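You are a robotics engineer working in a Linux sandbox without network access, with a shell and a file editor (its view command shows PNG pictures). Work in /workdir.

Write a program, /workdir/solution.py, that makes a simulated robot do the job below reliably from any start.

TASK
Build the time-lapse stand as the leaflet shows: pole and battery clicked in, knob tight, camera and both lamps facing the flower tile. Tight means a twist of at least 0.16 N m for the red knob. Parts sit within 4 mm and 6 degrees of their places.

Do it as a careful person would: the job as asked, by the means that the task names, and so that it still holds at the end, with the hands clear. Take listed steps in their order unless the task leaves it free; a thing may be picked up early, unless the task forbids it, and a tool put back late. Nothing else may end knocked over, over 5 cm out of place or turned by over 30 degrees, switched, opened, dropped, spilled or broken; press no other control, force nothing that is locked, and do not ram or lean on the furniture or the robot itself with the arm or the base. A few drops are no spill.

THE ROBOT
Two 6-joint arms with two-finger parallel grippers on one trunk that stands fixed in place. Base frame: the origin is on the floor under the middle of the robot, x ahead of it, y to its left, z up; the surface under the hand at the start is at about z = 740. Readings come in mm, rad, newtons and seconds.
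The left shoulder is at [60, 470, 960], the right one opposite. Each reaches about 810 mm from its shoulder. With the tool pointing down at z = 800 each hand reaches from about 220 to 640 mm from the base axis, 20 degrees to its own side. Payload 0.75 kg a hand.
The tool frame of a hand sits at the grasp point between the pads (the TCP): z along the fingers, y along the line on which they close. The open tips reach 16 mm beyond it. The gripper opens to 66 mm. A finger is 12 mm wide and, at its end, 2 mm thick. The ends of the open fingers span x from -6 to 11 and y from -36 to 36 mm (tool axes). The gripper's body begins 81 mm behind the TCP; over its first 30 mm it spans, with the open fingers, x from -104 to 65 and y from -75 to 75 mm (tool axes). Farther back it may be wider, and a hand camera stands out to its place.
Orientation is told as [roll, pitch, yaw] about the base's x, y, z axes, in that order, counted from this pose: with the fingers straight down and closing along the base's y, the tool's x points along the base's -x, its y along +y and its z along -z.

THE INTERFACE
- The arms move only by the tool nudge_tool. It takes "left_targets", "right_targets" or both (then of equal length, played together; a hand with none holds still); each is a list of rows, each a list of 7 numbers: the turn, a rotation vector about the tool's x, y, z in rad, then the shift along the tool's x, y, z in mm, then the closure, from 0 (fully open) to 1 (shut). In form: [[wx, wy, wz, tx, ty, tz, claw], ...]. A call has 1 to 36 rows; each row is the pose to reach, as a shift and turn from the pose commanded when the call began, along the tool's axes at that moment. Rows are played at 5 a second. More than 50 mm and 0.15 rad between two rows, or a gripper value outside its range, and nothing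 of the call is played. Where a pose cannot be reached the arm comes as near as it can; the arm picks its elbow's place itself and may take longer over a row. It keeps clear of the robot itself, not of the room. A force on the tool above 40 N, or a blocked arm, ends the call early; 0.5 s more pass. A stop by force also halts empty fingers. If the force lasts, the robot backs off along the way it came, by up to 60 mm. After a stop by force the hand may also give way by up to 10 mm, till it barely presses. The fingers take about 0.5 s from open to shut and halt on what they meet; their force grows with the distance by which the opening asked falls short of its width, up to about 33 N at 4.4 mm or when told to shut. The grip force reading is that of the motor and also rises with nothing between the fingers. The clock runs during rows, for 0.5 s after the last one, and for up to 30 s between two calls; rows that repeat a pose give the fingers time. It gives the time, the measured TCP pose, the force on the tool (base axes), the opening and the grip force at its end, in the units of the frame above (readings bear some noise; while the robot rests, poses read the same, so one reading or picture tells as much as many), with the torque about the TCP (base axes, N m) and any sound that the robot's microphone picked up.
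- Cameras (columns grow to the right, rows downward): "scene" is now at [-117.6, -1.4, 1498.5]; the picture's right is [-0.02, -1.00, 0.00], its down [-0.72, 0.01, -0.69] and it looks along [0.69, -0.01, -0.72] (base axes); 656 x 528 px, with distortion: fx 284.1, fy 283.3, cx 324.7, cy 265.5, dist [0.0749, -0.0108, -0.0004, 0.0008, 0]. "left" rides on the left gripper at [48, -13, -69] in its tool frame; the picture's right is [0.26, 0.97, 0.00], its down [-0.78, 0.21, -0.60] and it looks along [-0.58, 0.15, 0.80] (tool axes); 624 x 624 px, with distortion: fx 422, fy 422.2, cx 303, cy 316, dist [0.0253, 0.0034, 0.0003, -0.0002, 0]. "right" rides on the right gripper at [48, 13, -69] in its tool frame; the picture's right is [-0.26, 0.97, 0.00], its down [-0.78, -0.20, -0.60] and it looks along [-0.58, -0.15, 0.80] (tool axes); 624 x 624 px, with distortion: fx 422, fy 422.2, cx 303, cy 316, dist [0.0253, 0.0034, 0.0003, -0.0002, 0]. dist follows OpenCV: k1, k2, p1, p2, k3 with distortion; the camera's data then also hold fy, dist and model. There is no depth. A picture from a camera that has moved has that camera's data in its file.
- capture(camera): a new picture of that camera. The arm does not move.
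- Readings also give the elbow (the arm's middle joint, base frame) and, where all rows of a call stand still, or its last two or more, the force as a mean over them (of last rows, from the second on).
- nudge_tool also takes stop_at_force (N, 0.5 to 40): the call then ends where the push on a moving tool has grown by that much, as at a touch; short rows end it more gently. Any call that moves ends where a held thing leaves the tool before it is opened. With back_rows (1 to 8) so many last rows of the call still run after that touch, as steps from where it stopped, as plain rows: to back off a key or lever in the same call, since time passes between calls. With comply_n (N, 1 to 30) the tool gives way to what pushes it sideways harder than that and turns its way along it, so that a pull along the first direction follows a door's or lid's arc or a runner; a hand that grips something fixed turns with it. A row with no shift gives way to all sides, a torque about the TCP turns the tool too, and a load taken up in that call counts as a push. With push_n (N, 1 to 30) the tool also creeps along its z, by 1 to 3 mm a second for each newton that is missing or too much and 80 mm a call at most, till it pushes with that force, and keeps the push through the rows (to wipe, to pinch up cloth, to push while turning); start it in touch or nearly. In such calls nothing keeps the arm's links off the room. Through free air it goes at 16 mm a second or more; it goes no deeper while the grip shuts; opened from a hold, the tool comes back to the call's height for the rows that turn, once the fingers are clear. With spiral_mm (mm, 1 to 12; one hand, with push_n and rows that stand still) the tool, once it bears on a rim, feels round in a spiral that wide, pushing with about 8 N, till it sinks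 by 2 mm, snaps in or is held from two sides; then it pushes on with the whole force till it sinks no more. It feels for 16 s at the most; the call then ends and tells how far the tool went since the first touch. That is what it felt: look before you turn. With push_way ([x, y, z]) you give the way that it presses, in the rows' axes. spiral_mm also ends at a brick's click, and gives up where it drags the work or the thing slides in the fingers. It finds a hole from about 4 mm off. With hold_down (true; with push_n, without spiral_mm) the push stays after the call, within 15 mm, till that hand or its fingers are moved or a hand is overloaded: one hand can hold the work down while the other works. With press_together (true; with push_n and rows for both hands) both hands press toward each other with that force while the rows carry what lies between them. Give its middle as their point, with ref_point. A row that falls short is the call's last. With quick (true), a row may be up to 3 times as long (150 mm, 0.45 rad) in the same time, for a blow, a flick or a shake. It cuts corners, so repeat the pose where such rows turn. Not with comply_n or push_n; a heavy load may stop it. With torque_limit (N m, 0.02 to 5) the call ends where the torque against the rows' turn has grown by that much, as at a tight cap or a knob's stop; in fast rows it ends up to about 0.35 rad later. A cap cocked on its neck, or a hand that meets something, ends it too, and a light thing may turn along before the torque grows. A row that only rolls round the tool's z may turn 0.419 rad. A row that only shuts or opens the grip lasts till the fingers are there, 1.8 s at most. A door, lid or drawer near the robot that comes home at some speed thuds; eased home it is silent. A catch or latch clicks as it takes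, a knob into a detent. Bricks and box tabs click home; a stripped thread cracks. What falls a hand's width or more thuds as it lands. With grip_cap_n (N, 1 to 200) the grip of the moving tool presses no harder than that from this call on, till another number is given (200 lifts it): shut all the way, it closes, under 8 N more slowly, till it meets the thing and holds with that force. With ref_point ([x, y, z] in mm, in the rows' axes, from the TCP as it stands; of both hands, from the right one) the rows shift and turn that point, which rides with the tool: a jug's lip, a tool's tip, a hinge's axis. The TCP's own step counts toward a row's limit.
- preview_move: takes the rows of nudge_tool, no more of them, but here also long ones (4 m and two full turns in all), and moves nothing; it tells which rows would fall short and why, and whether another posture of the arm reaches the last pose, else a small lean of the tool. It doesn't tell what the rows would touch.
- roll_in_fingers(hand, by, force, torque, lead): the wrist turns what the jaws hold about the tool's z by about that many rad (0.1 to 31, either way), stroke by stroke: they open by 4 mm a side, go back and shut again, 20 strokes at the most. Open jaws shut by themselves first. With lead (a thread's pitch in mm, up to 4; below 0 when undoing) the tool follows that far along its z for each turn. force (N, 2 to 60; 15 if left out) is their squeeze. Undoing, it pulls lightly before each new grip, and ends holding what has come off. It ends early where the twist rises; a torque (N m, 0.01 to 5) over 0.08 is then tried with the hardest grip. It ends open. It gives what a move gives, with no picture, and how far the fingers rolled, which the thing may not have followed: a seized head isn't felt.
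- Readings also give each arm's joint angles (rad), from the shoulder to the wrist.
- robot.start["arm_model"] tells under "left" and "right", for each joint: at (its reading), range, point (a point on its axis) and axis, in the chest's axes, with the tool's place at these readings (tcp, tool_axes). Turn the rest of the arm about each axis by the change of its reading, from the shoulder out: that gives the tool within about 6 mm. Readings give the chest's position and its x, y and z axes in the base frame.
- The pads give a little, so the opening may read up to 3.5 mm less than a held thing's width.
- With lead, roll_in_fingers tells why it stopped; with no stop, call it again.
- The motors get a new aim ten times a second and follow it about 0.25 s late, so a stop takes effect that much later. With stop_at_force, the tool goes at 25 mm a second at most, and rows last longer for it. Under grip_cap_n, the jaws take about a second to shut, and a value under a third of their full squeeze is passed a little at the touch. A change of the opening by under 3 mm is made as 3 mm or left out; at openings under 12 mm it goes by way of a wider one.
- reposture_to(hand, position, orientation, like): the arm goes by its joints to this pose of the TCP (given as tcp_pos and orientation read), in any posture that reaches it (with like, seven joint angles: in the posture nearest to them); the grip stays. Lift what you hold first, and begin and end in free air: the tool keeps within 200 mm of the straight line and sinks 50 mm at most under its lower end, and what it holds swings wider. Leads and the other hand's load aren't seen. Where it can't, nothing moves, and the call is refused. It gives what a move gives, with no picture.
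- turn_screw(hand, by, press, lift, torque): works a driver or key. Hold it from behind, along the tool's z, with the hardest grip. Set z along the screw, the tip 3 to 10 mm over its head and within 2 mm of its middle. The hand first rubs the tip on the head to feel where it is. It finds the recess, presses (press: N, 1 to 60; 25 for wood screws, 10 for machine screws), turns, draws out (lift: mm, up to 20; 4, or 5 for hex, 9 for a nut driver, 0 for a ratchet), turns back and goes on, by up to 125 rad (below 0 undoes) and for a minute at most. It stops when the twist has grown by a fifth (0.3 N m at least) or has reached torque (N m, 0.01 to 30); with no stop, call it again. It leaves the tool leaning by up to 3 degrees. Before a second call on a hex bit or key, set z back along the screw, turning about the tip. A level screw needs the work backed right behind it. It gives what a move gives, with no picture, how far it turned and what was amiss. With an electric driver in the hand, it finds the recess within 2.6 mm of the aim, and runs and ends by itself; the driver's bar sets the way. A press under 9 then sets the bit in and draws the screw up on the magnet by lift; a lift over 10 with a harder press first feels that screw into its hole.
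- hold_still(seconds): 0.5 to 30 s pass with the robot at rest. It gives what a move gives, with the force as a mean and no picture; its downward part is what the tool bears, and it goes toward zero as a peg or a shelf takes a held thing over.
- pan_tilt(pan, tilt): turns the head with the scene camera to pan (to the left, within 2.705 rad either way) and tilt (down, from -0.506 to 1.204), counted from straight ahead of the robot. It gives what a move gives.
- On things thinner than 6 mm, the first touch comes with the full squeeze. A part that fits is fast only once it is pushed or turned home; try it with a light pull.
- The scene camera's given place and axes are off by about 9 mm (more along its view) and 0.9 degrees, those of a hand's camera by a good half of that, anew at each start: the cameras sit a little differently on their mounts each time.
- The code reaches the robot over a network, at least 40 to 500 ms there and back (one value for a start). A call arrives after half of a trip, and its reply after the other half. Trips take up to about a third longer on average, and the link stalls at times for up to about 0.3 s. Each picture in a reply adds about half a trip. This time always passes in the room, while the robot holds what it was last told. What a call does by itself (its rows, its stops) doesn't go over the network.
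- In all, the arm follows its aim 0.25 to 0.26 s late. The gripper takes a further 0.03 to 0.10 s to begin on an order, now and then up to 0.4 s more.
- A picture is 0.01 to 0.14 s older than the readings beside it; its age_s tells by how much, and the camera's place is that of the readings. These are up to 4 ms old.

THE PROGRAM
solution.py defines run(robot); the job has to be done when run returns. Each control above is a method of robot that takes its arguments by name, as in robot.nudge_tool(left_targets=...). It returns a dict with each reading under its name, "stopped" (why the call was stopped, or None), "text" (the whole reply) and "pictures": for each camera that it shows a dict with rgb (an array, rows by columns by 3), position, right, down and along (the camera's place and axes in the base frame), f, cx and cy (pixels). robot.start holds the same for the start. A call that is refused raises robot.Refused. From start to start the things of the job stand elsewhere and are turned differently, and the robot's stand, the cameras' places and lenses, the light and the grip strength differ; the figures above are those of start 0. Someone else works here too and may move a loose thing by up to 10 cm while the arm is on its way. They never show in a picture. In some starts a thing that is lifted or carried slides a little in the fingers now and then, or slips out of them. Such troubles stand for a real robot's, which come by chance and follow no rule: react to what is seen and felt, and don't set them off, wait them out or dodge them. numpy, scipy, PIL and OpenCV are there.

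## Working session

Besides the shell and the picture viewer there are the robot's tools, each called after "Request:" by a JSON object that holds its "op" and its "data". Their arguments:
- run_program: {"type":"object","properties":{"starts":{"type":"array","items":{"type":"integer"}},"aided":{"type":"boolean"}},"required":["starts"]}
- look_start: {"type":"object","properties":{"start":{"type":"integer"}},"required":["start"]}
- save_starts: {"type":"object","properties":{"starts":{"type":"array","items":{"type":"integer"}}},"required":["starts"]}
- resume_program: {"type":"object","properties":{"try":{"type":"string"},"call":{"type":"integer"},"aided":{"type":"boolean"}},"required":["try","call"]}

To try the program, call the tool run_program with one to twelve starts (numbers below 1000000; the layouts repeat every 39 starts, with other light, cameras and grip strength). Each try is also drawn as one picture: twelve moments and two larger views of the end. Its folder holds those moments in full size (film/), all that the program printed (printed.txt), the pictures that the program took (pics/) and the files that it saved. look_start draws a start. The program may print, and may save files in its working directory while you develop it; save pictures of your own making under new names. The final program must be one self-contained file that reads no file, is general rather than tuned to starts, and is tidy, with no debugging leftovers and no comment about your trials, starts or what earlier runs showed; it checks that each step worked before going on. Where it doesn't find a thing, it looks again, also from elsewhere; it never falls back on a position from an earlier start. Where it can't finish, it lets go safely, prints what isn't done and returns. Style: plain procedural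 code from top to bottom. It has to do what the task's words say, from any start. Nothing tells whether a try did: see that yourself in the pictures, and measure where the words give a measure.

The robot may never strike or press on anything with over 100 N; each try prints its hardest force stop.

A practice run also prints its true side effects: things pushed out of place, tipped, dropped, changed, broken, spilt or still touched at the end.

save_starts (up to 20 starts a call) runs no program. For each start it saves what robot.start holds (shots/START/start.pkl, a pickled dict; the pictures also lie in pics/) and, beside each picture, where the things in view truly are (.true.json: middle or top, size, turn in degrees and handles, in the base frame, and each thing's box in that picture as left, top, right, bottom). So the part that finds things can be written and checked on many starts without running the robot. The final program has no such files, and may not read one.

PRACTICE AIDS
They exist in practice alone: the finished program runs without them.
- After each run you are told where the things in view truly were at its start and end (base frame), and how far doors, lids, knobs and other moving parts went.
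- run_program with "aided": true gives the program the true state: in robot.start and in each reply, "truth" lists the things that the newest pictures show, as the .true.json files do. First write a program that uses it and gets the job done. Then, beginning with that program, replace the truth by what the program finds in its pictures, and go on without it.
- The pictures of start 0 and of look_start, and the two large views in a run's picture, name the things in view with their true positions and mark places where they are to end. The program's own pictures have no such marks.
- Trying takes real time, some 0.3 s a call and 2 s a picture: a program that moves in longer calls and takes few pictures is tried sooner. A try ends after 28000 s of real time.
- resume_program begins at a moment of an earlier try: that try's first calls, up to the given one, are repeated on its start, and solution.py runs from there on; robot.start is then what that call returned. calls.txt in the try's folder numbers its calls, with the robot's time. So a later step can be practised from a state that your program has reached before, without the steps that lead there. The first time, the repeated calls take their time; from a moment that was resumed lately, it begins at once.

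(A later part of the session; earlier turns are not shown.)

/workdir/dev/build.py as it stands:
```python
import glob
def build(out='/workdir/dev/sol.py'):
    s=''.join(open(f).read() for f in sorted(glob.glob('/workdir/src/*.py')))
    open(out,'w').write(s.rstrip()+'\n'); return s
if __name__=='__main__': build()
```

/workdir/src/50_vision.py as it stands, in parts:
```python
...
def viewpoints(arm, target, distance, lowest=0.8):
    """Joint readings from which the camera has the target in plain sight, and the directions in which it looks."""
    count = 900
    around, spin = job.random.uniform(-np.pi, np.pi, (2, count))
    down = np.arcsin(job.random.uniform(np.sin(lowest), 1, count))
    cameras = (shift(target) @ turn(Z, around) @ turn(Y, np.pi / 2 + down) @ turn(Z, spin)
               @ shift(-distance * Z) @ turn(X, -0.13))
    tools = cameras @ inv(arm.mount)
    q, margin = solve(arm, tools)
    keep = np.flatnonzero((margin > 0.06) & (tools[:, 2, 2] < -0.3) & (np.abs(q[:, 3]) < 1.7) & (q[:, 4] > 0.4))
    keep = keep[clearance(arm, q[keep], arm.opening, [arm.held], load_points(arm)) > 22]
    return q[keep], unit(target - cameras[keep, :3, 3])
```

View /tmp/a.png

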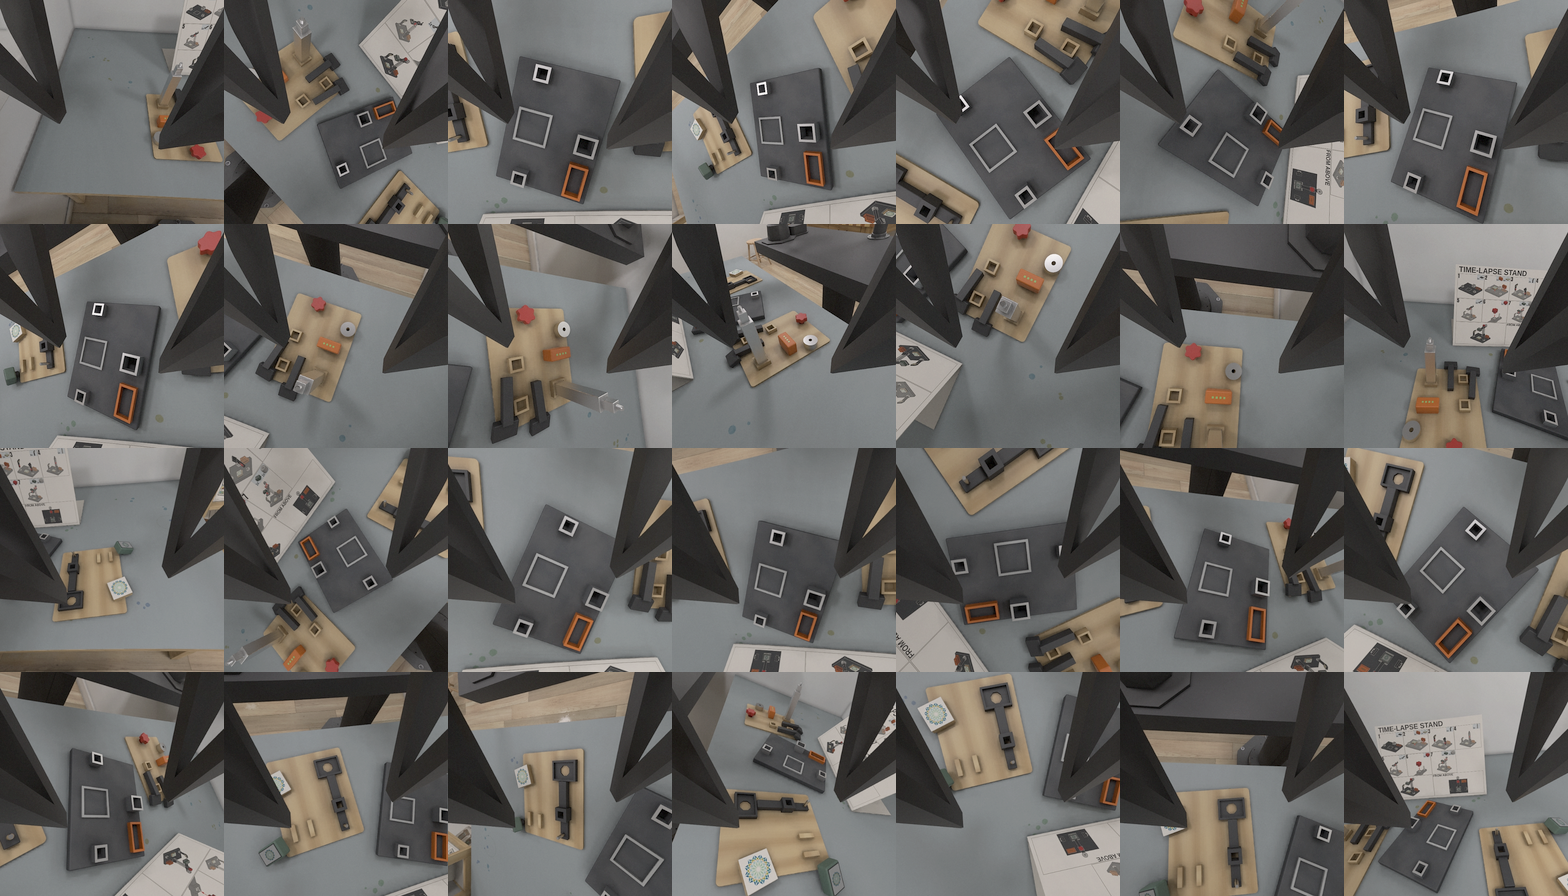

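```bash
cd /workdir; sed -i 's/turn(X, -0.13))/turn(X, -0.19))/' src/50_vision.py; python dev/build.py
```

```text
(no output)
```

Request:
{"op": "run_program", "data": {"starts": [0,1,3,5,7,8,9,10,11,13,15,17], "aided": true}}

```text
start 0: the program ran to its end; ended at 151 s after 63 calls; force stops 0; side effects: none; picture: runs/013_start0/film.png
truly, at the start (base frame, mm): stand base middle [415.0, -11.0, 763.0], turned -89.0 degrees; flower tile middle [305.0, -213.0, 754.0], turned -110.0 degrees; camera boom middle [479.0, -193.0, 765.0], turned -86.0 degrees; counterweight middle [321.0, 266.0, 756.0], turned 87.0 degrees; little camera middle [682.0, -246.0, 758.0], turned 0.0 degrees; little lamp middle [439.0, 257.0, 764.0], turned 67.0 degrees; little lamp middle [440.0, 167.0, 755.0], turned 89.0 degrees; orange battery middle [389.0, 260.0, 759.0], turned -155.0 degrees; square pole middle [490.0, 299.0, 833.0], turned -95.0 degrees; red knob middle [345.0, 175.0, 758.0], turned 26.0 degrees; pole and lamp board middle [416.0, 259.0, 750.0], turned -94.0 degrees; boom and camera board middle [408.0, -265.0, 748.0], turned -90.0 degrees; camera stand leaflet middle [746.0, 109.0, 873.0], turned -108.0 degrees
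truly, at the end (base frame, mm): stand base middle [415.0, -11.0, 763.0], turned -89.0 degrees; flower tile middle [305.0, -213.0, 754.0], turned -110.0 degrees; camera boom middle [479.0, -193.0, 765.0], turned -86.0 degrees; counterweight middle [321.0, 266.0, 756.0], turned 87.0 degrees; little camera middle [682.0, -246.0, 758.0], turned 0.0 degrees; little lamp middle [439.0, 257.0, 764.0], turned 67.0 degrees; little lamp middle [440.0, 167.0, 755.0], turned 89.0 degrees; orange battery middle [389.0, 260.0, 759.0], turned -155.0 degrees; square pole middle [490.0, 299.0, 833.0], turned -95.0 degrees; red knob middle [345.0, 175.0, 758.0], turned 26.0 degrees; boom and camera board middle [408.0, -265.0, 748.0], turned -90.0 degrees; pole and lamp board middle [416.0, 259.0, 750.0], turned -94.0 degrees

start 1: the program ran to its end; ended at 136 s after 64 calls; force stops 0; side effects: none; picture: runs/013_start1/film.png
truly, at the start (base frame, mm): stand base middle [563.0, -59.0, 763.0], turned -88.0 degrees; flower tile middle [539.0, -420.0, 753.0], turned -53.0 degrees; camera boom middle [460.0, -323.0, 765.0], turned -92.0 degrees; counterweight middle [425.0, 220.0, 756.0], turned -66.0 degrees; little camera middle [639.0, -369.0, 758.0], turned 70.0 degrees; little lamp middle [525.0, 202.0, 755.0], turned 107.0 degrees; little lamp middle [533.0, 138.0, 755.0], turned -91.0 degrees; orange battery middle [509.0, 261.0, 764.0], turned -76.0 degrees; square pole middle [586.0, 280.0, 833.0], turned -76.0 degrees; red knob middle [458.0, 151.0, 758.0], turned -76.0 degrees; boom and camera board middle [508.0, -315.0, 748.0], turned -90.0 degrees; pole and lamp board middle [529.0, 219.0, 750.0], turned -76.0 degrees
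truly, at the end (base frame, mm): stand base middle [563.0, -59.0, 763.0], turned -88.0 degrees; flower tile middle [539.0, -420.0, 753.0], turned -53.0 degrees; camera boom middle [460.0, -323.0, 765.0], turned -92.0 degrees; counterweight middle [425.0, 220.0, 756.0], turned -66.0 degrees; little camera middle [639.0, -369.0, 758.0], turned 70.0 degrees; little lamp middle [525.0, 202.0, 755.0], turned 107.0 degrees; little lamp middle [533.0, 138.0, 755.0], turned -91.0 degrees; orange battery middle [509.0, 261.0, 764.0], turned -76.0 degrees; square pole middle [586.0, 280.0, 833.0], turned -76.0 degrees; red knob middle [458.0, 151.0, 758.0], turned -76.0 degrees; boom and camera board middle [508.0, -315.0, 748.0], turned -90.0 degrees

start 3: the program ran to its end; ended at 145 s after 65 calls; force stops 0; side effects: none; picture: runs/013_start3/film.png
truly, at the start (base frame, mm): stand base middle [445.0, 58.0, 763.0], turned -87.0 degrees; flower tile middle [319.0, -292.0, 754.0], turned -75.0 degrees; camera boom middle [368.0, -128.0, 765.0], turned -88.0 degrees; counterweight middle [327.0, 385.0, 756.0], turned -144.0 degrees; little camera middle [663.0, -281.0, 758.0], turned 62.0 degrees; little lamp middle [510.0, 299.0, 752.0], turned 77.0 degrees; little lamp middle [408.0, 286.0, 800.0], turned -99.0 degrees; orange battery middle [452.0, 371.0, 759.0], turned -99.0 degrees; square pole middle [504.0, 367.0, 833.0], turned -99.0 degrees; red knob middle [315.0, 320.0, 758.0], turned -7.0 degrees; pole and lamp board middle [428.0, 333.0, 750.0], turned -99.0 degrees; boom and camera board middle [402.0, -212.0, 748.0], turned -87.0 degrees; camera stand leaflet middle [733.0, 78.0, 873.0], turned -74.0 degrees
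truly, at the end (base frame, mm): stand base middle [445.0, 58.0, 763.0], turned -87.0 degrees; flower tile middle [319.0, -292.0, 754.0], turned -75.0 degrees; camera boom middle [368.0, -128.0, 765.0], turned -88.0 degrees; counterweight middle [327.0, 385.0, 756.0], turned -144.0 degrees; little camera middle [663.0, -281.0, 758.0], turned 62.0 degrees; little lamp middle [510.0, 299.0, 752.0], turned 77.0 degrees; little lamp middle [408.0, 286.0, 800.0], turned -99.0 degrees; orange battery middle [452.0, 371.0, 759.0], turned -99.0 degrees; square pole middle [504.0, 367.0, 833.0], turned -99.0 degrees; red knob middle [315.0, 320.0, 758.0], turned -7.0 degrees; pole and lamp board middle [428.0, 333.0, 750.0], turned -99.0 degrees; boom and camera board middle [402.0, -212.0, 748.0], turned -87.0 degrees

start 5: the program ran to its end; ended at 118 s after 62 calls; force stops 0; side effects: none; picture: runs/013_start5/film.png
truly, at the start (base frame, mm): stand base middle [473.0, -13.0, 763.0], turned 176.0 degrees; flower tile middle [288.0, -328.0, 754.0], turned 95.0 degrees; camera boom middle [408.0, -253.0, 765.0], turned -170.0 degrees; counterweight middle [343.0, 320.0, 756.0], turned -65.0 degrees; little camera middle [566.0, -363.0, 760.0], turned 69.0 degrees; little lamp middle [428.0, 344.0, 752.0], turned -43.0 degrees; little lamp middle [396.0, 200.0, 800.0], turned -90.0 degrees; orange battery middle [344.0, 260.0, 759.0], turned 9.0 degrees; square pole middle [478.0, 295.0, 833.0], turned -90.0 degrees; red knob middle [331.0, 183.0, 758.0], turned 78.0 degrees; boom and camera board middle [403.0, -285.0, 748.0], turned -88.0 degrees; pole and lamp board middle [408.0, 250.0, 750.0], turned -90.0 degrees
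truly, at the end (base frame, mm): stand base middle [473.0, -13.0, 763.0], turned 176.0 degrees; flower tile middle [288.0, -328.0, 754.0], turned 95.0 degrees; camera boom middle [408.0, -253.0, 765.0], turned -170.0 degrees; counterweight middle [343.0, 320.0, 756.0], turned -65.0 degrees; little camera middle [566.0, -363.0, 760.0], turned 69.0 degrees; little lamp middle [428.0, 344.0, 752.0], turned -43.0 degrees; little lamp middle [396.0, 200.0, 800.0], turned -90.0 degrees; orange battery middle [344.0, 260.0, 759.0], turned 9.0 degrees; square pole middle [478.0, 295.0, 833.0], turned -90.0 degrees; red knob middle [331.0, 183.0, 758.0], turned 78.0 degrees; boom and camera board middle [403.0, -285.0, 748.0], turned -88.0 degrees; pole and lamp board middle [408.0, 250.0, 750.0], turned -90.0 degrees

start 7: the program ran to its end; ended at 139 s after 64 calls; force stops 0; side effects: none; picture: runs/013_start7/film.png
truly, at the start (base frame, mm): stand base middle [453.0, -27.0, 763.0], turned -4.0 degrees; flower tile middle [338.0, -326.0, 754.0], turned 59.0 degrees; camera boom middle [450.0, -206.0, 765.0], turned -85.0 degrees; counterweight middle [371.0, 340.0, 756.0], turned -174.0 degrees; little camera middle [599.0, -334.0, 761.0], turned -15.0 degrees; little lamp middle [447.0, 162.0, 760.0], turned -1.0 degrees; little lamp middle [565.0, 205.0, 755.0], turned 2.0 degrees; orange battery middle [482.0, 266.0, 759.0], turned 86.0 degrees; square pole middle [528.0, 295.0, 833.0], turned -90.0 degrees; red knob middle [369.0, 223.0, 758.0], turned -113.0 degrees; pole and lamp board middle [458.0, 250.0, 750.0], turned -90.0 degrees; boom and camera board middle [452.0, -258.0, 748.0], turned -85.0 degrees; camera stand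 leaflet middle [786.0, -23.0, 873.0], turned -75.0 degrees
truly, at the end (base frame, mm): stand base middle [453.0, -27.0, 763.0], turned -4.0 degrees; flower tile middle [338.0, -326.0, 754.0], turned 59.0 degrees; camera boom middle [450.0, -206.0, 765.0], turned -85.0 degrees; counterweight middle [371.0, 340.0, 756.0], turned -174.0 degrees; little camera middle [599.0, -334.0, 761.0], turned -15.0 degrees; little lamp middle [447.0, 162.0, 760.0], turned -1.0 degrees; little lamp middle [565.0, 205.0, 755.0], turned 2.0 degrees; orange battery middle [482.0, 266.0, 759.0], turned 86.0 degrees; square pole middle [528.0, 295.0, 833.0], turned -90.0 degrees; red knob middle [369.0, 223.0, 758.0], turned -113.0 degrees; boom and camera board middle [452.0, -258.0, 748.0], turned -85.0 degrees; pole and lamp board middle [458.0, 250.0, 750.0], turned -90.0 degrees

start 8: the program ran to its end; ended at 121 s after 61 calls; force stops 0; side effects: none; picture: runs/013_start8/film.png
truly, at the start (base frame, mm): stand base middle [541.0, -85.0, 763.0], turned 0.0 degrees; flower tile middle [363.0, -391.0, 754.0], turned -42.0 degrees; camera boom middle [518.0, -250.0, 765.0], turned -84.0 degrees; counterweight middle [356.0, 246.0, 756.0], turned 140.0 degrees; little camera middle [531.0, -434.0, 761.0], turned -109.0 degrees; little lamp middle [357.0, 88.0, 749.0], turned -103.0 degrees; little lamp middle [463.0, 80.0, 752.0], turned 133.0 degrees; orange battery middle [448.0, 292.0, 759.0], turned -76.0 degrees; square pole middle [528.0, 245.0, 833.0], turned -90.0 degrees; red knob middle [418.0, 177.0, 758.0], turned 115.0 degrees; pole and lamp board middle [458.0, 200.0, 750.0], turned -90.0 degrees; boom and camera board middle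 [456.0, -314.0, 748.0], turned -90.0 degrees
truly, at the end (base frame, mm): stand base middle [541.0, -85.0, 763.0], turned 0.0 degrees; flower tile middle [363.0, -391.0, 754.0], turned -42.0 degrees; camera boom middle [518.0, -250.0, 765.0], turned -84.0 degrees; counterweight middle [356.0, 246.0, 756.0], turned 140.0 degrees; little camera middle [531.0, -434.0, 761.0], turned -109.0 degrees; little lamp middle [357.0, 88.0, 749.0], turned -103.0 degrees; little lamp middle [463.0, 80.0, 752.0], turned 133.0 degrees; orange battery middle [448.0, 292.0, 759.0], turned -76.0 degrees; square pole middle [528.0, 245.0, 833.0], turned -90.0 degrees; red knob middle [418.0, 177.0, 758.0], turned 115.0 degrees; boom and camera board middle [456.0, -314.0, 748.0], turned -90.0 degrees

start 9: the program ran to its end; ended at 136 s after 62 calls; force stops 0; side effects: none; picture: runs/013_start9/film.png
truly, at the start (base frame, mm): stand base middle [528.0, 129.0, 763.0], turned -179.0 degrees; flower tile middle [419.0, -234.0, 754.0], turned -76.0 degrees; camera boom middle [463.0, -122.0, 765.0], turned -80.0 degrees; counterweight middle [419.0, 438.0, 756.0], turned -27.0 degrees; little camera middle [664.0, -249.0, 758.0], turned -74.0 degrees; little lamp middle [576.0, 348.0, 755.0], turned 70.0 degrees; little lamp middle [465.0, 356.0, 755.0], turned -110.0 degrees; orange battery middle [503.0, 433.0, 759.0], turned -16.0 degrees; square pole middle [578.0, 395.0, 833.0], turned -90.0 degrees; red knob middle [554.0, 275.0, 758.0], turned 55.0 degrees; boom and camera board middle [469.0, -174.0, 748.0], turned -80.0 degrees; pole and lamp board middle [508.0, 350.0, 750.0], turned -90.0 degrees
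truly, at the end (base frame, mm): stand base middle [528.0, 129.0, 763.0], turned -179.0 degrees; flower tile middle [419.0, -234.0, 754.0], turned -76.0 degrees; camera boom middle [463.0, -122.0, 765.0], turned -80.0 degrees; counterweight middle [419.0, 438.0, 756.0], turned -27.0 degrees; little camera middle [664.0, -249.0, 758.0], turned -74.0 degrees; little lamp middle [576.0, 348.0, 755.0], turned 70.0 degrees; little lamp middle [465.0, 356.0, 755.0], turned -110.0 degrees; orange battery middle [503.0, 433.0, 759.0], turned -16.0 degrees; square pole middle [578.0, 395.0, 833.0], turned -90.0 degrees; red knob middle [554.0, 275.0, 758.0], turned 55.0 degrees; pole and lamp board middle [508.0, 350.0, 750.0], turned -90.0 degrees

start 10: the program ran to its end; ended at 132 s after 62 calls; force stops 0; side effects: none; picture: runs/013_start10/film.png
truly, at the start (base frame, mm): stand base middle [464.0, 85.0, 763.0], turned 158.0 degrees; flower tile middle [298.0, -261.0, 753.0], turned 124.0 degrees; camera boom middle [420.0, -119.0, 765.0], turned -87.0 degrees; counterweight middle [307.0, 390.0, 756.0], turned 17.0 degrees; little camera middle [582.0, -250.0, 760.0], turned -110.0 degrees; little lamp middle [458.0, 309.0, 762.0], turned -160.0 degrees; little lamp middle [387.0, 330.0, 762.0], turned -171.0 degrees; orange battery middle [369.0, 439.0, 759.0], turned 100.0 degrees; square pole middle [482.0, 399.0, 833.0], turned -90.0 degrees; red knob middle [321.0, 283.0, 758.0], turned 94.0 degrees; boom and camera board middle [420.0, -171.0, 748.0], turned -87.0 degrees; pole and lamp board middle [413.0, 353.0, 750.0], turned -90.0 degrees; camera stand leaflet middle [741.0, 82.0, 873.0], turned -87.0 degrees
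truly, at the end (base frame, mm): stand base middle [464.0, 85.0, 763.0], turned 158.0 degrees; flower tile middle [298.0, -261.0, 753.0], turned 124.0 degrees; camera boom middle [420.0, -119.0, 765.0], turned -87.0 degrees; counterweight middle [307.0, 390.0, 756.0], turned 17.0 degrees; little camera middle [582.0, -250.0, 760.0], turned -110.0 degrees; little lamp middle [458.0, 309.0, 762.0], turned -160.0 degrees; little lamp middle [387.0, 330.0, 762.0], turned -171.0 degrees; orange battery middle [369.0, 439.0, 759.0], turned 100.0 degrees; square pole middle [482.0, 399.0, 833.0], turned -90.0 degrees; red knob middle [321.0, 283.0, 758.0], turned 94.0 degrees; pole and lamp board middle [413.0, 353.0, 750.0], turned -90.0 degrees

start 11: the program ran to its end; ended at 133 s after 62 calls; force stops 0; side effects: none; picture: runs/013_start11/film.png
truly, at the start (base frame, mm): stand base middle [443.0, -82.0, 763.0], turned 7.0 degrees; flower tile middle [300.0, -422.0, 753.0], turned -86.0 degrees; camera boom middle [448.0, -276.0, 765.0], turned 85.0 degrees; counterweight middle [306.0, 222.0, 756.0], turned 121.0 degrees; little camera middle [478.0, -365.0, 765.0], turned -90.0 degrees; little lamp middle [460.0, 190.0, 800.0], turned -136.0 degrees; little lamp middle [382.0, 178.0, 755.0], turned -64.0 degrees; orange battery middle [328.0, 82.0, 756.0], turned 90.0 degrees; square pole middle [478.0, 245.0, 833.0], turned -90.0 degrees; red knob middle [515.0, 106.0, 758.0], turned 96.0 degrees; boom and camera board middle [408.0, -315.0, 748.0], turned -90.0 degrees; pole and lamp board middle [408.0, 200.0, 750.0], turned -90.0 degrees; camera stand leaflet middle [696.0, -13.0, 873.0], turned -89.0 degrees
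truly, at the end (base frame, mm): stand base middle [443.0, -82.0, 763.0], turned 7.0 degrees; flower tile middle [300.0, -422.0, 753.0], turned -86.0 degrees; camera boom middle [448.0, -276.0, 765.0], turned 85.0 degrees; counterweight middle [306.0, 222.0, 756.0], turned 121.0 degrees; little camera middle [478.0, -365.0, 765.0], turned -90.0 degrees; little lamp middle [460.0, 190.0, 800.0], turned -136.0 degrees; little lamp middle [382.0, 178.0, 755.0], turned -64.0 degrees; orange battery middle [328.0, 82.0, 756.0], turned 90.0 degrees; square pole middle [478.0, 245.0, 833.0], turned -90.0 degrees; red knob middle [515.0, 106.0, 758.0], turned 96.0 degrees; boom and camera board middle [408.0, -315.0, 748.0], turned -90.0 degrees; pole and lamp board middle [408.0, 200.0, 750.0], turned -90.0 degrees

start 13: the program ran to its end; ended at 113 s after 61 calls; force stops 0; side effects: none; picture: runs/013_start13/film.png
truly, at the start (base frame, mm): stand base middle [592.0, 24.0, 763.0], turned 4.0 degrees; flower tile middle [420.0, -273.0, 754.0], turned -64.0 degrees; camera boom middle [531.0, -168.0, 765.0], turned -91.0 degrees; counterweight middle [457.0, 370.0, 756.0], turned -83.0 degrees; little camera middle [628.0, -296.0, 765.0], turned 102.0 degrees; little lamp middle [585.0, 218.0, 752.0], turned 56.0 degrees; little lamp middle [542.0, 285.0, 800.0], turned -83.0 degrees; orange battery middle [531.0, 380.0, 764.0], turned -83.0 degrees; square pole middle [611.0, 390.0, 833.0], turned -83.0 degrees; red knob middle [500.0, 178.0, 752.0], turned 66.0 degrees; boom and camera board middle [527.0, -220.0, 748.0], turned -91.0 degrees; pole and lamp board middle [547.0, 336.0, 750.0], turned -83.0 degrees
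truly, at the end (base frame, mm): stand base middle [592.0, 24.0, 763.0], turned 4.0 degrees; flower tile middle [420.0, -273.0, 754.0], turned -64.0 degrees; camera boom middle [531.0, -168.0, 765.0], turned -91.0 degrees; counterweight middle [457.0, 370.0, 756.0], turned -83.0 degrees; little camera middle [628.0, -296.0, 765.0], turned 102.0 degrees; little lamp middle [585.0, 218.0, 752.0], turned 56.0 degrees; little lamp middle [542.0, 285.0, 800.0], turned -83.0 degrees; orange battery middle [531.0, 380.0, 764.0], turned -83.0 degrees; square pole middle [611.0, 390.0, 833.0], turned -83.0 degrees; red knob middle [500.0, 178.0, 752.0], turned 66.0 degrees

start 15: the program ran to its end; ended at 123 s after 62 calls; force stops 0; side effects: none; picture: runs/013_start15/film.png
truly, at the start (base frame, mm): stand base middle [523.0, -55.0, 763.0], turned -90.0 degrees; flower tile middle [404.0, -402.0, 754.0], turned -110.0 degrees; camera boom middle [486.0, -291.0, 765.0], turned -84.0 degrees; counterweight middle [456.0, 257.0, 756.0], turned -98.0 degrees; little camera middle [628.0, -344.0, 761.0], turned 17.0 degrees; little lamp middle [569.0, 113.0, 800.0], turned 50.0 degrees; little lamp middle [515.0, 153.0, 800.0], turned -98.0 degrees; orange battery middle [530.0, 247.0, 764.0], turned -98.0 degrees; square pole middle [609.0, 236.0, 833.0], turned -98.0 degrees; red knob middle [420.0, 182.0, 758.0], turned 92.0 degrees; boom and camera board middle [488.0, -343.0, 748.0], turned -84.0 degrees; pole and lamp board middle [533.0, 201.0, 750.0], turned -98.0 degrees
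truly, at the end (base frame, mm): stand base middle [523.0, -55.0, 763.0], turned -90.0 degrees; flower tile middle [404.0, -402.0, 754.0], turned -110.0 degrees; camera boom middle [486.0, -291.0, 765.0], turned -84.0 degrees; counterweight middle [456.0, 257.0, 756.0], turned -98.0 degrees; little camera middle [628.0, -344.0, 761.0], turned 17.0 degrees; little lamp middle [569.0, 113.0, 800.0], turned 50.0 degrees; little lamp middle [515.0, 153.0, 800.0], turned -98.0 degrees; orange battery middle [530.0, 247.0, 764.0], turned -98.0 degrees; square pole middle [609.0, 236.0, 833.0], turned -98.0 degrees; red knob middle [420.0, 182.0, 758.0], turned 92.0 degrees; boom and camera board middle [488.0, -343.0, 748.0], turned -84.0 degrees

start 17: the program ran to its end; ended at 141 s after 63 calls; force stops 0; side effects: none; picture: runs/013_start17/film.png
truly, at the start (base frame, mm): stand base middle [481.0, -67.0, 763.0], turned 172.0 degrees; flower tile middle [286.0, -424.0, 754.0], turned -167.0 degrees; camera boom middle [368.0, -298.0, 765.0], turned -89.0 degrees; counterweight middle [507.0, 153.0, 756.0], turned -67.0 degrees; little camera middle [545.0, -302.0, 758.0], turned -54.0 degrees; little lamp middle [369.0, 222.0, 755.0], turned 82.0 degrees; little lamp middle [304.0, 146.0, 754.0], turned 175.0 degrees; orange battery middle [396.0, 98.0, 759.0], turned -167.0 degrees; square pole middle [478.0, 229.0, 833.0], turned -96.0 degrees; red knob middle [472.0, 278.0, 758.0], turned -1.0 degrees; pole and lamp board middle [404.0, 192.0, 750.0], turned -96.0 degrees; boom and camera board middle [366.0, -350.0, 748.0], turned -89.0 degrees
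truly, at the end (base frame, mm): stand base middle [481.0, -67.0, 763.0], turned 172.0 degrees; flower tile middle [286.0, -424.0, 754.0], turned -167.0 degrees; camera boom middle [368.0, -298.0, 765.0], turned -89.0 degrees; counterweight middle [507.0, 153.0, 756.0], turned -67.0 degrees; little camera middle [545.0, -302.0, 758.0], turned -54.0 degrees; little lamp middle [369.0, 222.0, 755.0], turned 82.0 degrees; little lamp middle [304.0, 146.0, 754.0], turned 175.0 degrees; orange battery middle [396.0, 98.0, 759.0], turned -167.0 degrees; square pole middle [478.0, 229.0, 833.0], turned -96.0 degrees; red knob middle [472.0, 278.0, 758.0], turned -1.0 degrees; boom and camera board middle [366.0, -350.0, 748.0], turned -89.0 degrees; pole and lamp board middle [404.0, 192.0, 750.0], turned -96.0 degrees
```

Request:
{"op": "run_program", "data": {"starts": [20,21,22,23,25,26,29,32,33,36,37,38], "aided": true}}

```text
start 20: the program ran to its end; ended at 135 s after 63 calls; force stops 0; side effects: none; picture: runs/014_start20/film.png
truly, at the start (base frame, mm): stand base middle [503.0, 37.0, 763.0], turned -90.0 degrees; flower tile middle [339.0, -290.0, 754.0], turned 21.0 degrees; camera boom middle [420.0, -156.0, 765.0], turned -91.0 degrees; counterweight middle [350.0, 368.0, 756.0], turned -168.0 degrees; little camera middle [529.0, -288.0, 765.0], turned -42.0 degrees; little lamp middle [526.0, 250.0, 800.0], turned -90.0 degrees; little lamp middle [420.0, 225.0, 753.0], turned -168.0 degrees; orange battery middle [472.0, 394.0, 759.0], turned -27.0 degrees; square pole middle [528.0, 345.0, 833.0], turned -90.0 degrees; red knob middle [373.0, 250.0, 758.0], turned -90.0 degrees; pole and lamp board middle [458.0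, 300.0, 750.0], turned -90.0 degrees; boom and camera board middle [416.0, -208.0, 748.0], turned -91.0 degrees
truly, at the end (base frame, mm): stand base middle [503.0, 37.0, 763.0], turned -90.0 degrees; flower tile middle [339.0, -290.0, 754.0], turned 21.0 degrees; camera boom middle [420.0, -156.0, 765.0], turned -91.0 degrees; counterweight middle [350.0, 368.0, 756.0], turned -168.0 degrees; little camera middle [529.0, -288.0, 765.0], turned -42.0 degrees; little lamp middle [526.0, 250.0, 800.0], turned -90.0 degrees; little lamp middle [420.0, 225.0, 753.0], turned -168.0 degrees; orange battery middle [472.0, 394.0, 759.0], turned -27.0 degrees; square pole middle [528.0, 345.0, 833.0], turned -90.0 degrees; red knob middle [373.0, 250.0, 758.0], turned -90.0 degrees; pole and lamp board middle [458.0, 300.0, 750.0], turned -90.0 degrees; boom and camera board middle [416.0, -208.0, 748.0], turned -91.0 degrees

start 21: the program ran to its end; ended at 157 s after 65 calls; force stops 0; side effects: none; picture: runs/014_start21/film.png
truly, at the start (base frame, mm): stand base middle [423.0, 45.0, 763.0], turned -90.0 degrees; flower tile middle [289.0, -241.0, 754.0], turned 95.0 degrees; camera boom middle [406.0, -169.0, 765.0], turned -93.0 degrees; counterweight middle [328.0, 391.0, 756.0], turned -3.0 degrees; little camera middle [581.0, -113.0, 758.0], turned 147.0 degrees; little lamp middle [476.0, 297.0, 755.0], turned 75.0 degrees; little lamp middle [388.0, 207.0, 752.0], turned -109.0 degrees; orange battery middle [418.0, 348.0, 759.0], turned -75.0 degrees; square pole middle [480.0, 349.0, 833.0], turned -93.0 degrees; red knob middle [300.0, 218.0, 758.0], turned -109.0 degrees; pole and lamp board middle [408.0, 307.0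, 750.0], turned -93.0 degrees; boom and camera board middle [401.0, -220.0, 748.0], turned -93.0 degrees
truly, at the end (base frame, mm): stand base middle [423.0, 45.0, 763.0], turned -90.0 degrees; flower tile middle [289.0, -241.0, 754.0], turned 95.0 degrees; camera boom middle [406.0, -169.0, 765.0], turned -93.0 degrees; counterweight middle [328.0, 391.0, 756.0], turned -3.0 degrees; little camera middle [581.0, -113.0, 758.0], turned 147.0 degrees; little lamp middle [476.0, 297.0, 755.0], turned 75.0 degrees; little lamp middle [388.0, 207.0, 752.0], turned -109.0 degrees; orange battery middle [418.0, 348.0, 759.0], turned -75.0 degrees; square pole middle [480.0, 349.0, 833.0], turned -93.0 degrees; red knob middle [300.0, 218.0, 758.0], turned -109.0 degrees; pole and lamp board middle [408.0, 307.0, 750.0], turned -93.0 degrees; boom and camera board middle [401.0, -220.0, 748.0], turned -93.0 degrees

start 22: the program ran to its end; ended at 118 s after 62 calls; force stops 0; side effects: none; picture: runs/014_start22/film.png
truly, at the start (base frame, mm): stand base middle [485.0, -90.0, 763.0], turned 173.0 degrees; flower tile middle [392.0, -412.0, 754.0], turned -29.0 degrees; camera boom middle [470.0, -281.0, 765.0], turned -83.0 degrees; counterweight middle [447.0, 80.0, 750.0], turned 32.0 degrees; little camera middle [587.0, -361.0, 765.0], turned -166.0 degrees; little lamp middle [514.0, 200.0, 755.0], turned -66.0 degrees; little lamp middle [446.0, 150.0, 800.0], turned -90.0 degrees; orange battery middle [448.0, 245.0, 764.0], turned -90.0 degrees; square pole middle [528.0, 245.0, 833.0], turned -90.0 degrees; red knob middle [391.0, 88.0, 754.0], turned -119.0 degrees; pole and lamp board middle [458.0, 200.0, 750.0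], turned -90.0 degrees; boom and camera board middle [473.0, -333.0, 748.0], turned -83.0 degrees
truly, at the end (base frame, mm): stand base middle [485.0, -90.0, 763.0], turned 173.0 degrees; flower tile middle [392.0, -412.0, 754.0], turned -29.0 degrees; camera boom middle [470.0, -281.0, 765.0], turned -83.0 degrees; counterweight middle [447.0, 80.0, 750.0], turned 32.0 degrees; little camera middle [587.0, -361.0, 765.0], turned -166.0 degrees; little lamp middle [514.0, 200.0, 755.0], turned -66.0 degrees; little lamp middle [446.0, 150.0, 800.0], turned -90.0 degrees; orange battery middle [448.0, 245.0, 764.0], turned -90.0 degrees; square pole middle [528.0, 245.0, 833.0], turned -90.0 degrees; red knob middle [391.0, 88.0, 754.0], turned -119.0 degrees; boom and camera board middle [473.0, -333.0, 748.0], turned -83.0 degrees

start 23: the program ran to its end; ended at 135 s after 65 calls; force stops 0; side effects: none; picture: runs/014_start23/film.png
truly, at the start (base frame, mm): stand base middle [444.0, 34.0, 763.0], turned -91.0 degrees; flower tile middle [289.0, -295.0, 754.0], turned -88.0 degrees; camera boom middle [411.0, -163.0, 765.0], turned -90.0 degrees; counterweight middle [311.0, 388.0, 756.0], turned 17.0 degrees; little camera middle [589.0, -223.0, 758.0], turned 56.0 degrees; little lamp middle [510.0, 276.0, 752.0], turned 61.0 degrees; little lamp middle [422.0, 195.0, 754.0], turned -88.0 degrees; orange battery middle [413.0, 349.0, 759.0], turned 24.0 degrees; square pole middle [478.0, 345.0, 833.0], turned -90.0 degrees; red knob middle [323.0, 250.0, 758.0], turned -90.0 degrees; boom and camera board middle [408.0, -215.0, 748.0], turned -90.0 degrees; pole and lamp board middle [408.0, 300.0, 750.0], turned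 -90.0 degrees; camera stand leaflet middle [702.0, 51.0, 873.0], turned -92.0 degrees
truly, at the end (base frame, mm): stand base middle [444.0, 34.0, 763.0], turned -91.0 degrees; flower tile middle [289.0, -295.0, 754.0], turned -88.0 degrees; camera boom middle [411.0, -163.0, 765.0], turned -90.0 degrees; counterweight middle [311.0, 388.0, 756.0], turned 17.0 degrees; little camera middle [589.0, -223.0, 758.0], turned 56.0 degrees; little lamp middle [510.0, 276.0, 752.0], turned 61.0 degrees; little lamp middle [422.0, 195.0, 754.0], turned -88.0 degrees; orange battery middle [413.0, 349.0, 759.0], turned 24.0 degrees; square pole middle [478.0, 345.0, 833.0], turned -90.0 degrees; red knob middle [323.0, 250.0, 758.0], turned -90.0 degrees; pole and lamp board middle [408.0, 300.0, 750.0], turned -90.0 degrees; boom and camera board middle [408.0, -215.0, 748.0], turned -90.0 degrees

start 25: the program ran to its end; ended at 130 s after 62 calls; force stops 0; side effects: none; picture: runs/014_start25/film.png
truly, at the start (base frame, mm): stand base middle [522.0, -59.0, 763.0], turned -84.0 degrees; flower tile middle [331.0, -424.0, 752.0], turned 112.0 degrees; camera boom middle [461.0, -263.0, 765.0], turned -90.0 degrees; counterweight middle [406.0, 290.0, 756.0], turned 156.0 degrees; little camera middle [616.0, -324.0, 758.0], turned 106.0 degrees; little lamp middle [358.0, 102.0, 749.0], turned -124.0 degrees; little lamp middle [462.0, 175.0, 800.0], turned -92.0 degrees; orange battery middle [486.0, 295.0, 759.0], turned 109.0 degrees; square pole middle [546.0, 268.0, 833.0], turned -92.0 degrees; red knob middle [398.0, 197.0, 758.0], turned -15.0 degrees; pole and lamp board middle [475.0, 225.0, 750.0], turned -92.0 degrees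; boom and camera board middle [458.0, -315.0, 748.0], turned -90.0 degrees
truly, at the end (base frame, mm): stand base middle [522.0, -59.0, 763.0], turned -84.0 degrees; flower tile middle [331.0, -424.0, 752.0], turned 112.0 degrees; camera boom middle [461.0, -263.0, 765.0], turned -90.0 degrees; counterweight middle [406.0, 290.0, 756.0], turned 156.0 degrees; little camera middle [616.0, -324.0, 758.0], turned 106.0 degrees; little lamp middle [358.0, 102.0, 749.0], turned -124.0 degrees; little lamp middle [462.0, 175.0, 800.0], turned -92.0 degrees; orange battery middle [486.0, 295.0, 759.0], turned 109.0 degrees; square pole middle [546.0, 268.0, 833.0], turned -92.0 degrees; red knob middle [398.0, 197.0, 758.0], turned -15.0 degrees; boom and camera board middle [458.0, -315.0, 748.0], turned -90.0 degrees

start 26: the program ran to its end; ended at 133 s after 63 calls; force stops 0; side effects: none; picture: runs/014_start26/film.png
truly, at the start (base frame, mm): stand base middle [482.0, 59.0, 763.0], turned -2.0 degrees; flower tile middle [331.0, -227.0, 753.0], turned 154.0 degrees; camera boom middle [398.0, -111.0, 765.0], turned -97.0 degrees; counterweight middle [361.0, 354.0, 756.0], turned 54.0 degrees; little camera middle [600.0, -250.0, 758.0], turned 111.0 degrees; little lamp middle [520.0, 284.0, 755.0], turned 117.0 degrees; little lamp middle [424.0, 193.0, 753.0], turned -87.0 degrees; orange battery middle [435.0, 360.0, 759.0], turned 145.0 degrees; square pole middle [528.0, 345.0, 833.0], turned -90.0 degrees; red knob middle [371.0, 288.0, 758.0], turned -148.0 degrees; pole and lamp board middle [458.0, 300.0, 750.0], turned -90.0 degrees; boom and camera board middle [458.0, -215.0, 748.0], turned -90.0 degrees
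truly, at the end (base frame, mm): stand base middle [482.0, 59.0, 763.0], turned -2.0 degrees; flower tile middle [331.0, -227.0, 753.0], turned 154.0 degrees; camera boom middle [398.0, -111.0, 765.0], turned -97.0 degrees; counterweight middle [361.0, 354.0, 756.0], turned 54.0 degrees; little camera middle [600.0, -250.0, 758.0], turned 111.0 degrees; little lamp middle [520.0, 284.0, 755.0], turned 117.0 degrees; little lamp middle [424.0, 193.0, 753.0], turned -87.0 degrees; orange battery middle [435.0, 360.0, 759.0], turned 145.0 degrees; square pole middle [528.0, 345.0, 833.0], turned -90.0 degrees; red knob middle [371.0, 288.0, 758.0], turned -148.0 degrees; pole and lamp board middle [458.0, 300.0, 750.0], turned -90.0 degrees; boom and camera board middle [458.0, -215.0, 748.0], turned -90.0 degrees

start 29: the program ran to its end; ended at 141 s after 62 calls; force stops 0; side effects: none; picture: runs/014_start29/film.png
truly, at the start (base frame, mm): stand base middle [535.0, -23.0, 763.0], turned 179.0 degrees; flower tile middle [355.0, -346.0, 754.0], turned -175.0 degrees; camera boom middle [378.0, -211.0, 765.0], turned -99.0 degrees; counterweight middle [402.0, 259.0, 756.0], turned 169.0 degrees; little camera middle [695.0, -253.0, 758.0], turned 156.0 degrees; little lamp middle [464.0, 132.0, 749.0], turned -90.0 degrees; little lamp middle [408.0, 99.0, 758.0], turned -160.0 degrees; orange battery middle [431.0, 342.0, 759.0], turned -116.0 degrees; square pole middle [528.0, 295.0, 833.0], turned -90.0 degrees; red knob middle [392.0, 193.0, 758.0], turned -156.0 degrees; boom and camera board middle [432.0, -281.0, 748.0], turned -106.0 degrees; pole and lamp board middle [458.0, 250.0, 750.0], turned -90.0 degrees
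truly, at the end (base frame, mm): stand base middle [535.0, -23.0, 763.0], turned 179.0 degrees; flower tile middle [355.0, -346.0, 754.0], turned -175.0 degrees; camera boom middle [378.0, -211.0, 765.0], turned -99.0 degrees; counterweight middle [402.0, 259.0, 756.0], turned 169.0 degrees; little camera middle [695.0, -253.0, 758.0], turned 156.0 degrees; little lamp middle [464.0, 132.0, 749.0], turned -90.0 degrees; little lamp middle [408.0, 99.0, 758.0], turned -160.0 degrees; orange battery middle [431.0, 342.0, 759.0], turned -116.0 degrees; square pole middle [528.0, 295.0, 833.0], turned -90.0 degrees; red knob middle [392.0, 193.0, 758.0], turned -156.0 degrees; boom and camera board middle [432.0, -281.0, 748.0], turned -106.0 degrees; pole and lamp board middle [458.0, 250.0, 750.0], turned -90.0 degrees

start 32: the program ran to its end; ended at 153 s after 64 calls; force stops 0; side effects: none; picture: runs/014_start32/film.png
truly, at the start (base frame, mm): stand base middle [506.0, 2.0, 763.0], turned -90.0 degrees; flower tile middle [391.0, -348.0, 754.0], turned -140.0 degrees; camera boom middle [421.0, -201.0, 765.0], turned 79.0 degrees; counterweight middle [468.0, 297.0, 756.0], turned 93.0 degrees; little camera middle [642.0, -195.0, 758.0], turned -129.0 degrees; little lamp middle [623.0, 217.0, 760.0], turned 123.0 degrees; little lamp middle [509.0, 239.0, 755.0], turned 99.0 degrees; orange battery middle [608.0, 345.0, 759.0], turned 173.0 degrees; square pole middle [578.0, 295.0, 833.0], turned -90.0 degrees; red knob middle [551.0, 181.0, 758.0], turned -88.0 degrees; boom and camera board middle [498.0, -262.0, 748.0], turned -93.0 degrees
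truly, at the end (base frame, mm): stand base middle [506.0, 2.0, 763.0], turned -90.0 degrees; flower tile middle [391.0, -348.0, 754.0], turned -140.0 degrees; camera boom middle [421.0, -201.0, 765.0], turned 79.0 degrees; counterweight middle [468.0, 297.0, 756.0], turned 93.0 degrees; little camera middle [642.0, -195.0, 758.0], turned -129.0 degrees; little lamp middle [623.0, 217.0, 760.0], turned 123.0 degrees; little lamp middle [509.0, 239.0, 755.0], turned 99.0 degrees; orange battery middle [608.0, 345.0, 759.0], turned 173.0 degrees; square pole middle [578.0, 295.0, 833.0], turned -90.0 degrees; red knob middle [551.0, 181.0, 758.0], turned -88.0 degrees; boom and camera board middle [498.0, -262.0, 748.0], turned -93.0 degrees

start 33: the program ran to its end; ended at 132 s after 61 calls; force stops 0; side effects: none; picture: runs/014_start33/film.png
truly, at the start (base frame, mm): stand base middle [459.0, -60.0, 763.0], turned 94.0 degrees; flower tile middle [289.0, -413.0, 754.0], turned 165.0 degrees; camera boom middle [393.0, -285.0, 765.0], turned 70.0 degrees; counterweight middle [527.0, 130.0, 756.0], turned -16.0 degrees; little camera middle [669.0, -344.0, 758.0], turned -25.0 degrees; little lamp middle [414.0, 230.0, 755.0], turned -29.0 degrees; little lamp middle [362.0, 114.0, 755.0], turned 63.0 degrees; orange battery middle [495.0, 289.0, 759.0], turned 11.0 degrees; square pole middle [489.0, 245.0, 833.0], turned -91.0 degrees; red knob middle [312.0, 268.0, 758.0], turned -44.0 degrees; pole and lamp board middle [418.0, 201.0, 750.0], turned -91.0 degrees; boom and camera board middle [384.0, -340.0, 748.0], turned -102.0 degrees; camera stand leaflet middle [726.0, 52.0, 873.0], turned -83.0 degrees
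truly, at the end (base frame, mm): stand base middle [459.0, -60.0, 763.0], turned 94.0 degrees; flower tile middle [289.0, -413.0, 754.0], turned 165.0 degrees; camera boom middle [393.0, -285.0, 765.0], turned 70.0 degrees; counterweight middle [527.0, 130.0, 756.0], turned -16.0 degrees; little camera middle [669.0, -344.0, 758.0], turned -25.0 degrees; little lamp middle [414.0, 230.0, 755.0], turned -29.0 degrees; little lamp middle [362.0, 114.0, 755.0], turned 63.0 degrees; orange battery middle [495.0, 289.0, 759.0], turned 11.0 degrees; square pole middle [489.0, 245.0, 833.0], turned -91.0 degrees; red knob middle [312.0, 268.0, 758.0], turned -44.0 degrees; boom and camera board middle [384.0, -340.0, 748.0], turned -102.0 degrees; pole and lamp board middle [418.0, 201.0, 750.0], turned -91.0 degrees

start 36: the program ran to its end; ended at 126 s after 62 calls; force stops 0; side effects: none; picture: runs/014_start36/film.png
truly, at the start (base frame, mm): stand base middle [483.0, -37.0, 763.0], turned -175.0 degrees; flower tile middle [301.0, -373.0, 753.0], turned -10.0 degrees; camera boom middle [388.0, -227.0, 765.0], turned -98.0 degrees; counterweight middle [314.0, 323.0, 756.0], turned -23.0 degrees; little camera middle [578.0, -354.0, 758.0], turned 118.0 degrees; little lamp middle [463.0, 246.0, 755.0], turned -60.0 degrees; little lamp middle [340.0, 181.0, 754.0], turned -15.0 degrees; orange battery middle [301.0, 263.0, 759.0], turned 169.0 degrees; square pole middle [474.0, 295.0, 833.0], turned -86.0 degrees; red knob middle [517.0, 134.0, 757.0], turned 16.0 degrees; pole and lamp board middle [407.0, 245.0, 750.0], turned -86.0 degrees; boom and camera board middle [377.0, -278.0, 748.0], turned -98.0 degrees
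truly, at the end (base frame, mm): stand base middle [483.0, -37.0, 763.0], turned -175.0 degrees; flower tile middle [301.0, -373.0, 753.0], turned -10.0 degrees; camera boom middle [388.0, -227.0, 765.0], turned -98.0 degrees; counterweight middle [314.0, 323.0, 756.0], turned -23.0 degrees; little camera middle [578.0, -354.0, 758.0], turned 118.0 degrees; little lamp middle [463.0, 246.0, 755.0], turned -60.0 degrees; little lamp middle [340.0, 181.0, 754.0], turned -15.0 degrees; orange battery middle [301.0, 263.0, 759.0], turned 169.0 degrees; square pole middle [474.0, 295.0, 833.0], turned -86.0 degrees; red knob middle [517.0, 134.0, 757.0], turned 16.0 degrees; boom and camera board middle [377.0, -278.0, 748.0], turned -98.0 degrees; pole and lamp board middle [407.0, 245.0, 750.0], turned -86.0 degrees

start 37: the program ran to its end; ended at 120 s after 62 calls; force stops 0; side effects: none; picture: runs/014_start37/film.png
truly, at the start (base frame, mm): stand base middle [492.0, -45.0, 763.0], turned -172.0 degrees; flower tile middle [342.0, -418.0, 752.0], turned -88.0 degrees; camera boom middle [485.0, -269.0, 765.0], turned -93.0 degrees; counterweight middle [394.0, 271.0, 756.0], turned 45.0 degrees; little camera middle [609.0, -410.0, 761.0], turned -175.0 degrees; little lamp middle [499.0, 290.0, 755.0], turned 106.0 degrees; little lamp middle [458.0, 141.0, 800.0], turned -84.0 degrees; orange battery middle [451.0, 235.0, 764.0], turned -84.0 degrees; square pole middle [530.0, 243.0, 833.0], turned -84.0 degrees; red knob middle [395.0, 141.0, 758.0], turned -83.0 degrees; boom and camera board middle [479.0, -321.0, 748.0], turned -93.0 degrees; pole and lamp board middle [465.0, 192.0, 750.0], turned -84.0 degrees
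truly, at the end (base frame, mm): stand base middle [492.0, -45.0, 763.0], turned -172.0 degrees; flower tile middle [342.0, -418.0, 752.0], turned -88.0 degrees; camera boom middle [485.0, -269.0, 765.0], turned -93.0 degrees; counterweight middle [394.0, 271.0, 756.0], turned 45.0 degrees; little camera middle [609.0, -410.0, 761.0], turned -175.0 degrees; little lamp middle [499.0, 290.0, 755.0], turned 106.0 degrees; little lamp middle [458.0, 141.0, 800.0], turned -84.0 degrees; orange battery middle [451.0, 235.0, 764.0], turned -84.0 degrees; square pole middle [530.0, 243.0, 833.0], turned -84.0 degrees; red knob middle [395.0, 141.0, 758.0], turned -83.0 degrees; boom and camera board middle [479.0, -321.0, 748.0], turned -93.0 degrees

start 38: the program ran to its end; ended at 128 s after 63 calls; force stops 0; side effects: none; picture: runs/014_start38/film.png
truly, at the start (base frame, mm): stand base middle [473.0, 95.0, 763.0], turned -90.0 degrees; flower tile middle [377.0, -257.0, 754.0], turned -86.0 degrees; camera boom middle [541.0, -107.0, 765.0], turned -105.0 degrees; counterweight middle [365.0, 432.0, 756.0], turned 71.0 degrees; little camera middle [533.0, -217.0, 765.0], turned 125.0 degrees; little lamp middle [550.0, 258.0, 751.0], turned 115.0 degrees; little lamp middle [556.0, 327.0, 752.0], turned 88.0 degrees; orange battery middle [462.0, 373.0, 759.0], turned -3.0 degrees; square pole middle [538.0, 397.0, 833.0], turned -94.0 degrees; red knob middle [388.0, 283.0, 758.0], turned -78.0 degrees; pole and lamp board middle [465.0, 357.0, 750.0], turned -94.0 degrees; boom and camera board middle [438.0, -166.0, 748.0], turned -90.0 degrees; camera stand leaflet middle [782.0, 120.0, 873.0], turned -84.0 degrees
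truly, at the end (base frame, mm): stand base middle [473.0, 95.0, 763.0], turned -90.0 degrees; flower tile middle [377.0, -257.0, 754.0], turned -86.0 degrees; camera boom middle [541.0, -107.0, 765.0], turned -105.0 degrees; counterweight middle [365.0, 432.0, 756.0], turned 71.0 degrees; little camera middle [533.0, -217.0, 765.0], turned 125.0 degrees; little lamp middle [550.0, 258.0, 751.0], turned 115.0 degrees; little lamp middle [556.0, 327.0, 752.0], turned 88.0 degrees; orange battery middle [462.0, 373.0, 759.0], turned -3.0 degrees; square pole middle [538.0, 397.0, 833.0], turned -94.0 degrees; red knob middle [388.0, 283.0, 758.0], turned -78.0 degrees; pole and lamp board middle [465.0, 357.0, 750.0], turned -94.0 degrees
```

```bash
cd /workdir; ls -d runs/01[3-9]* | wc -l; cat runs/01[3-9]*/printed.txt | sort | uniq -c
```

```text
24
```

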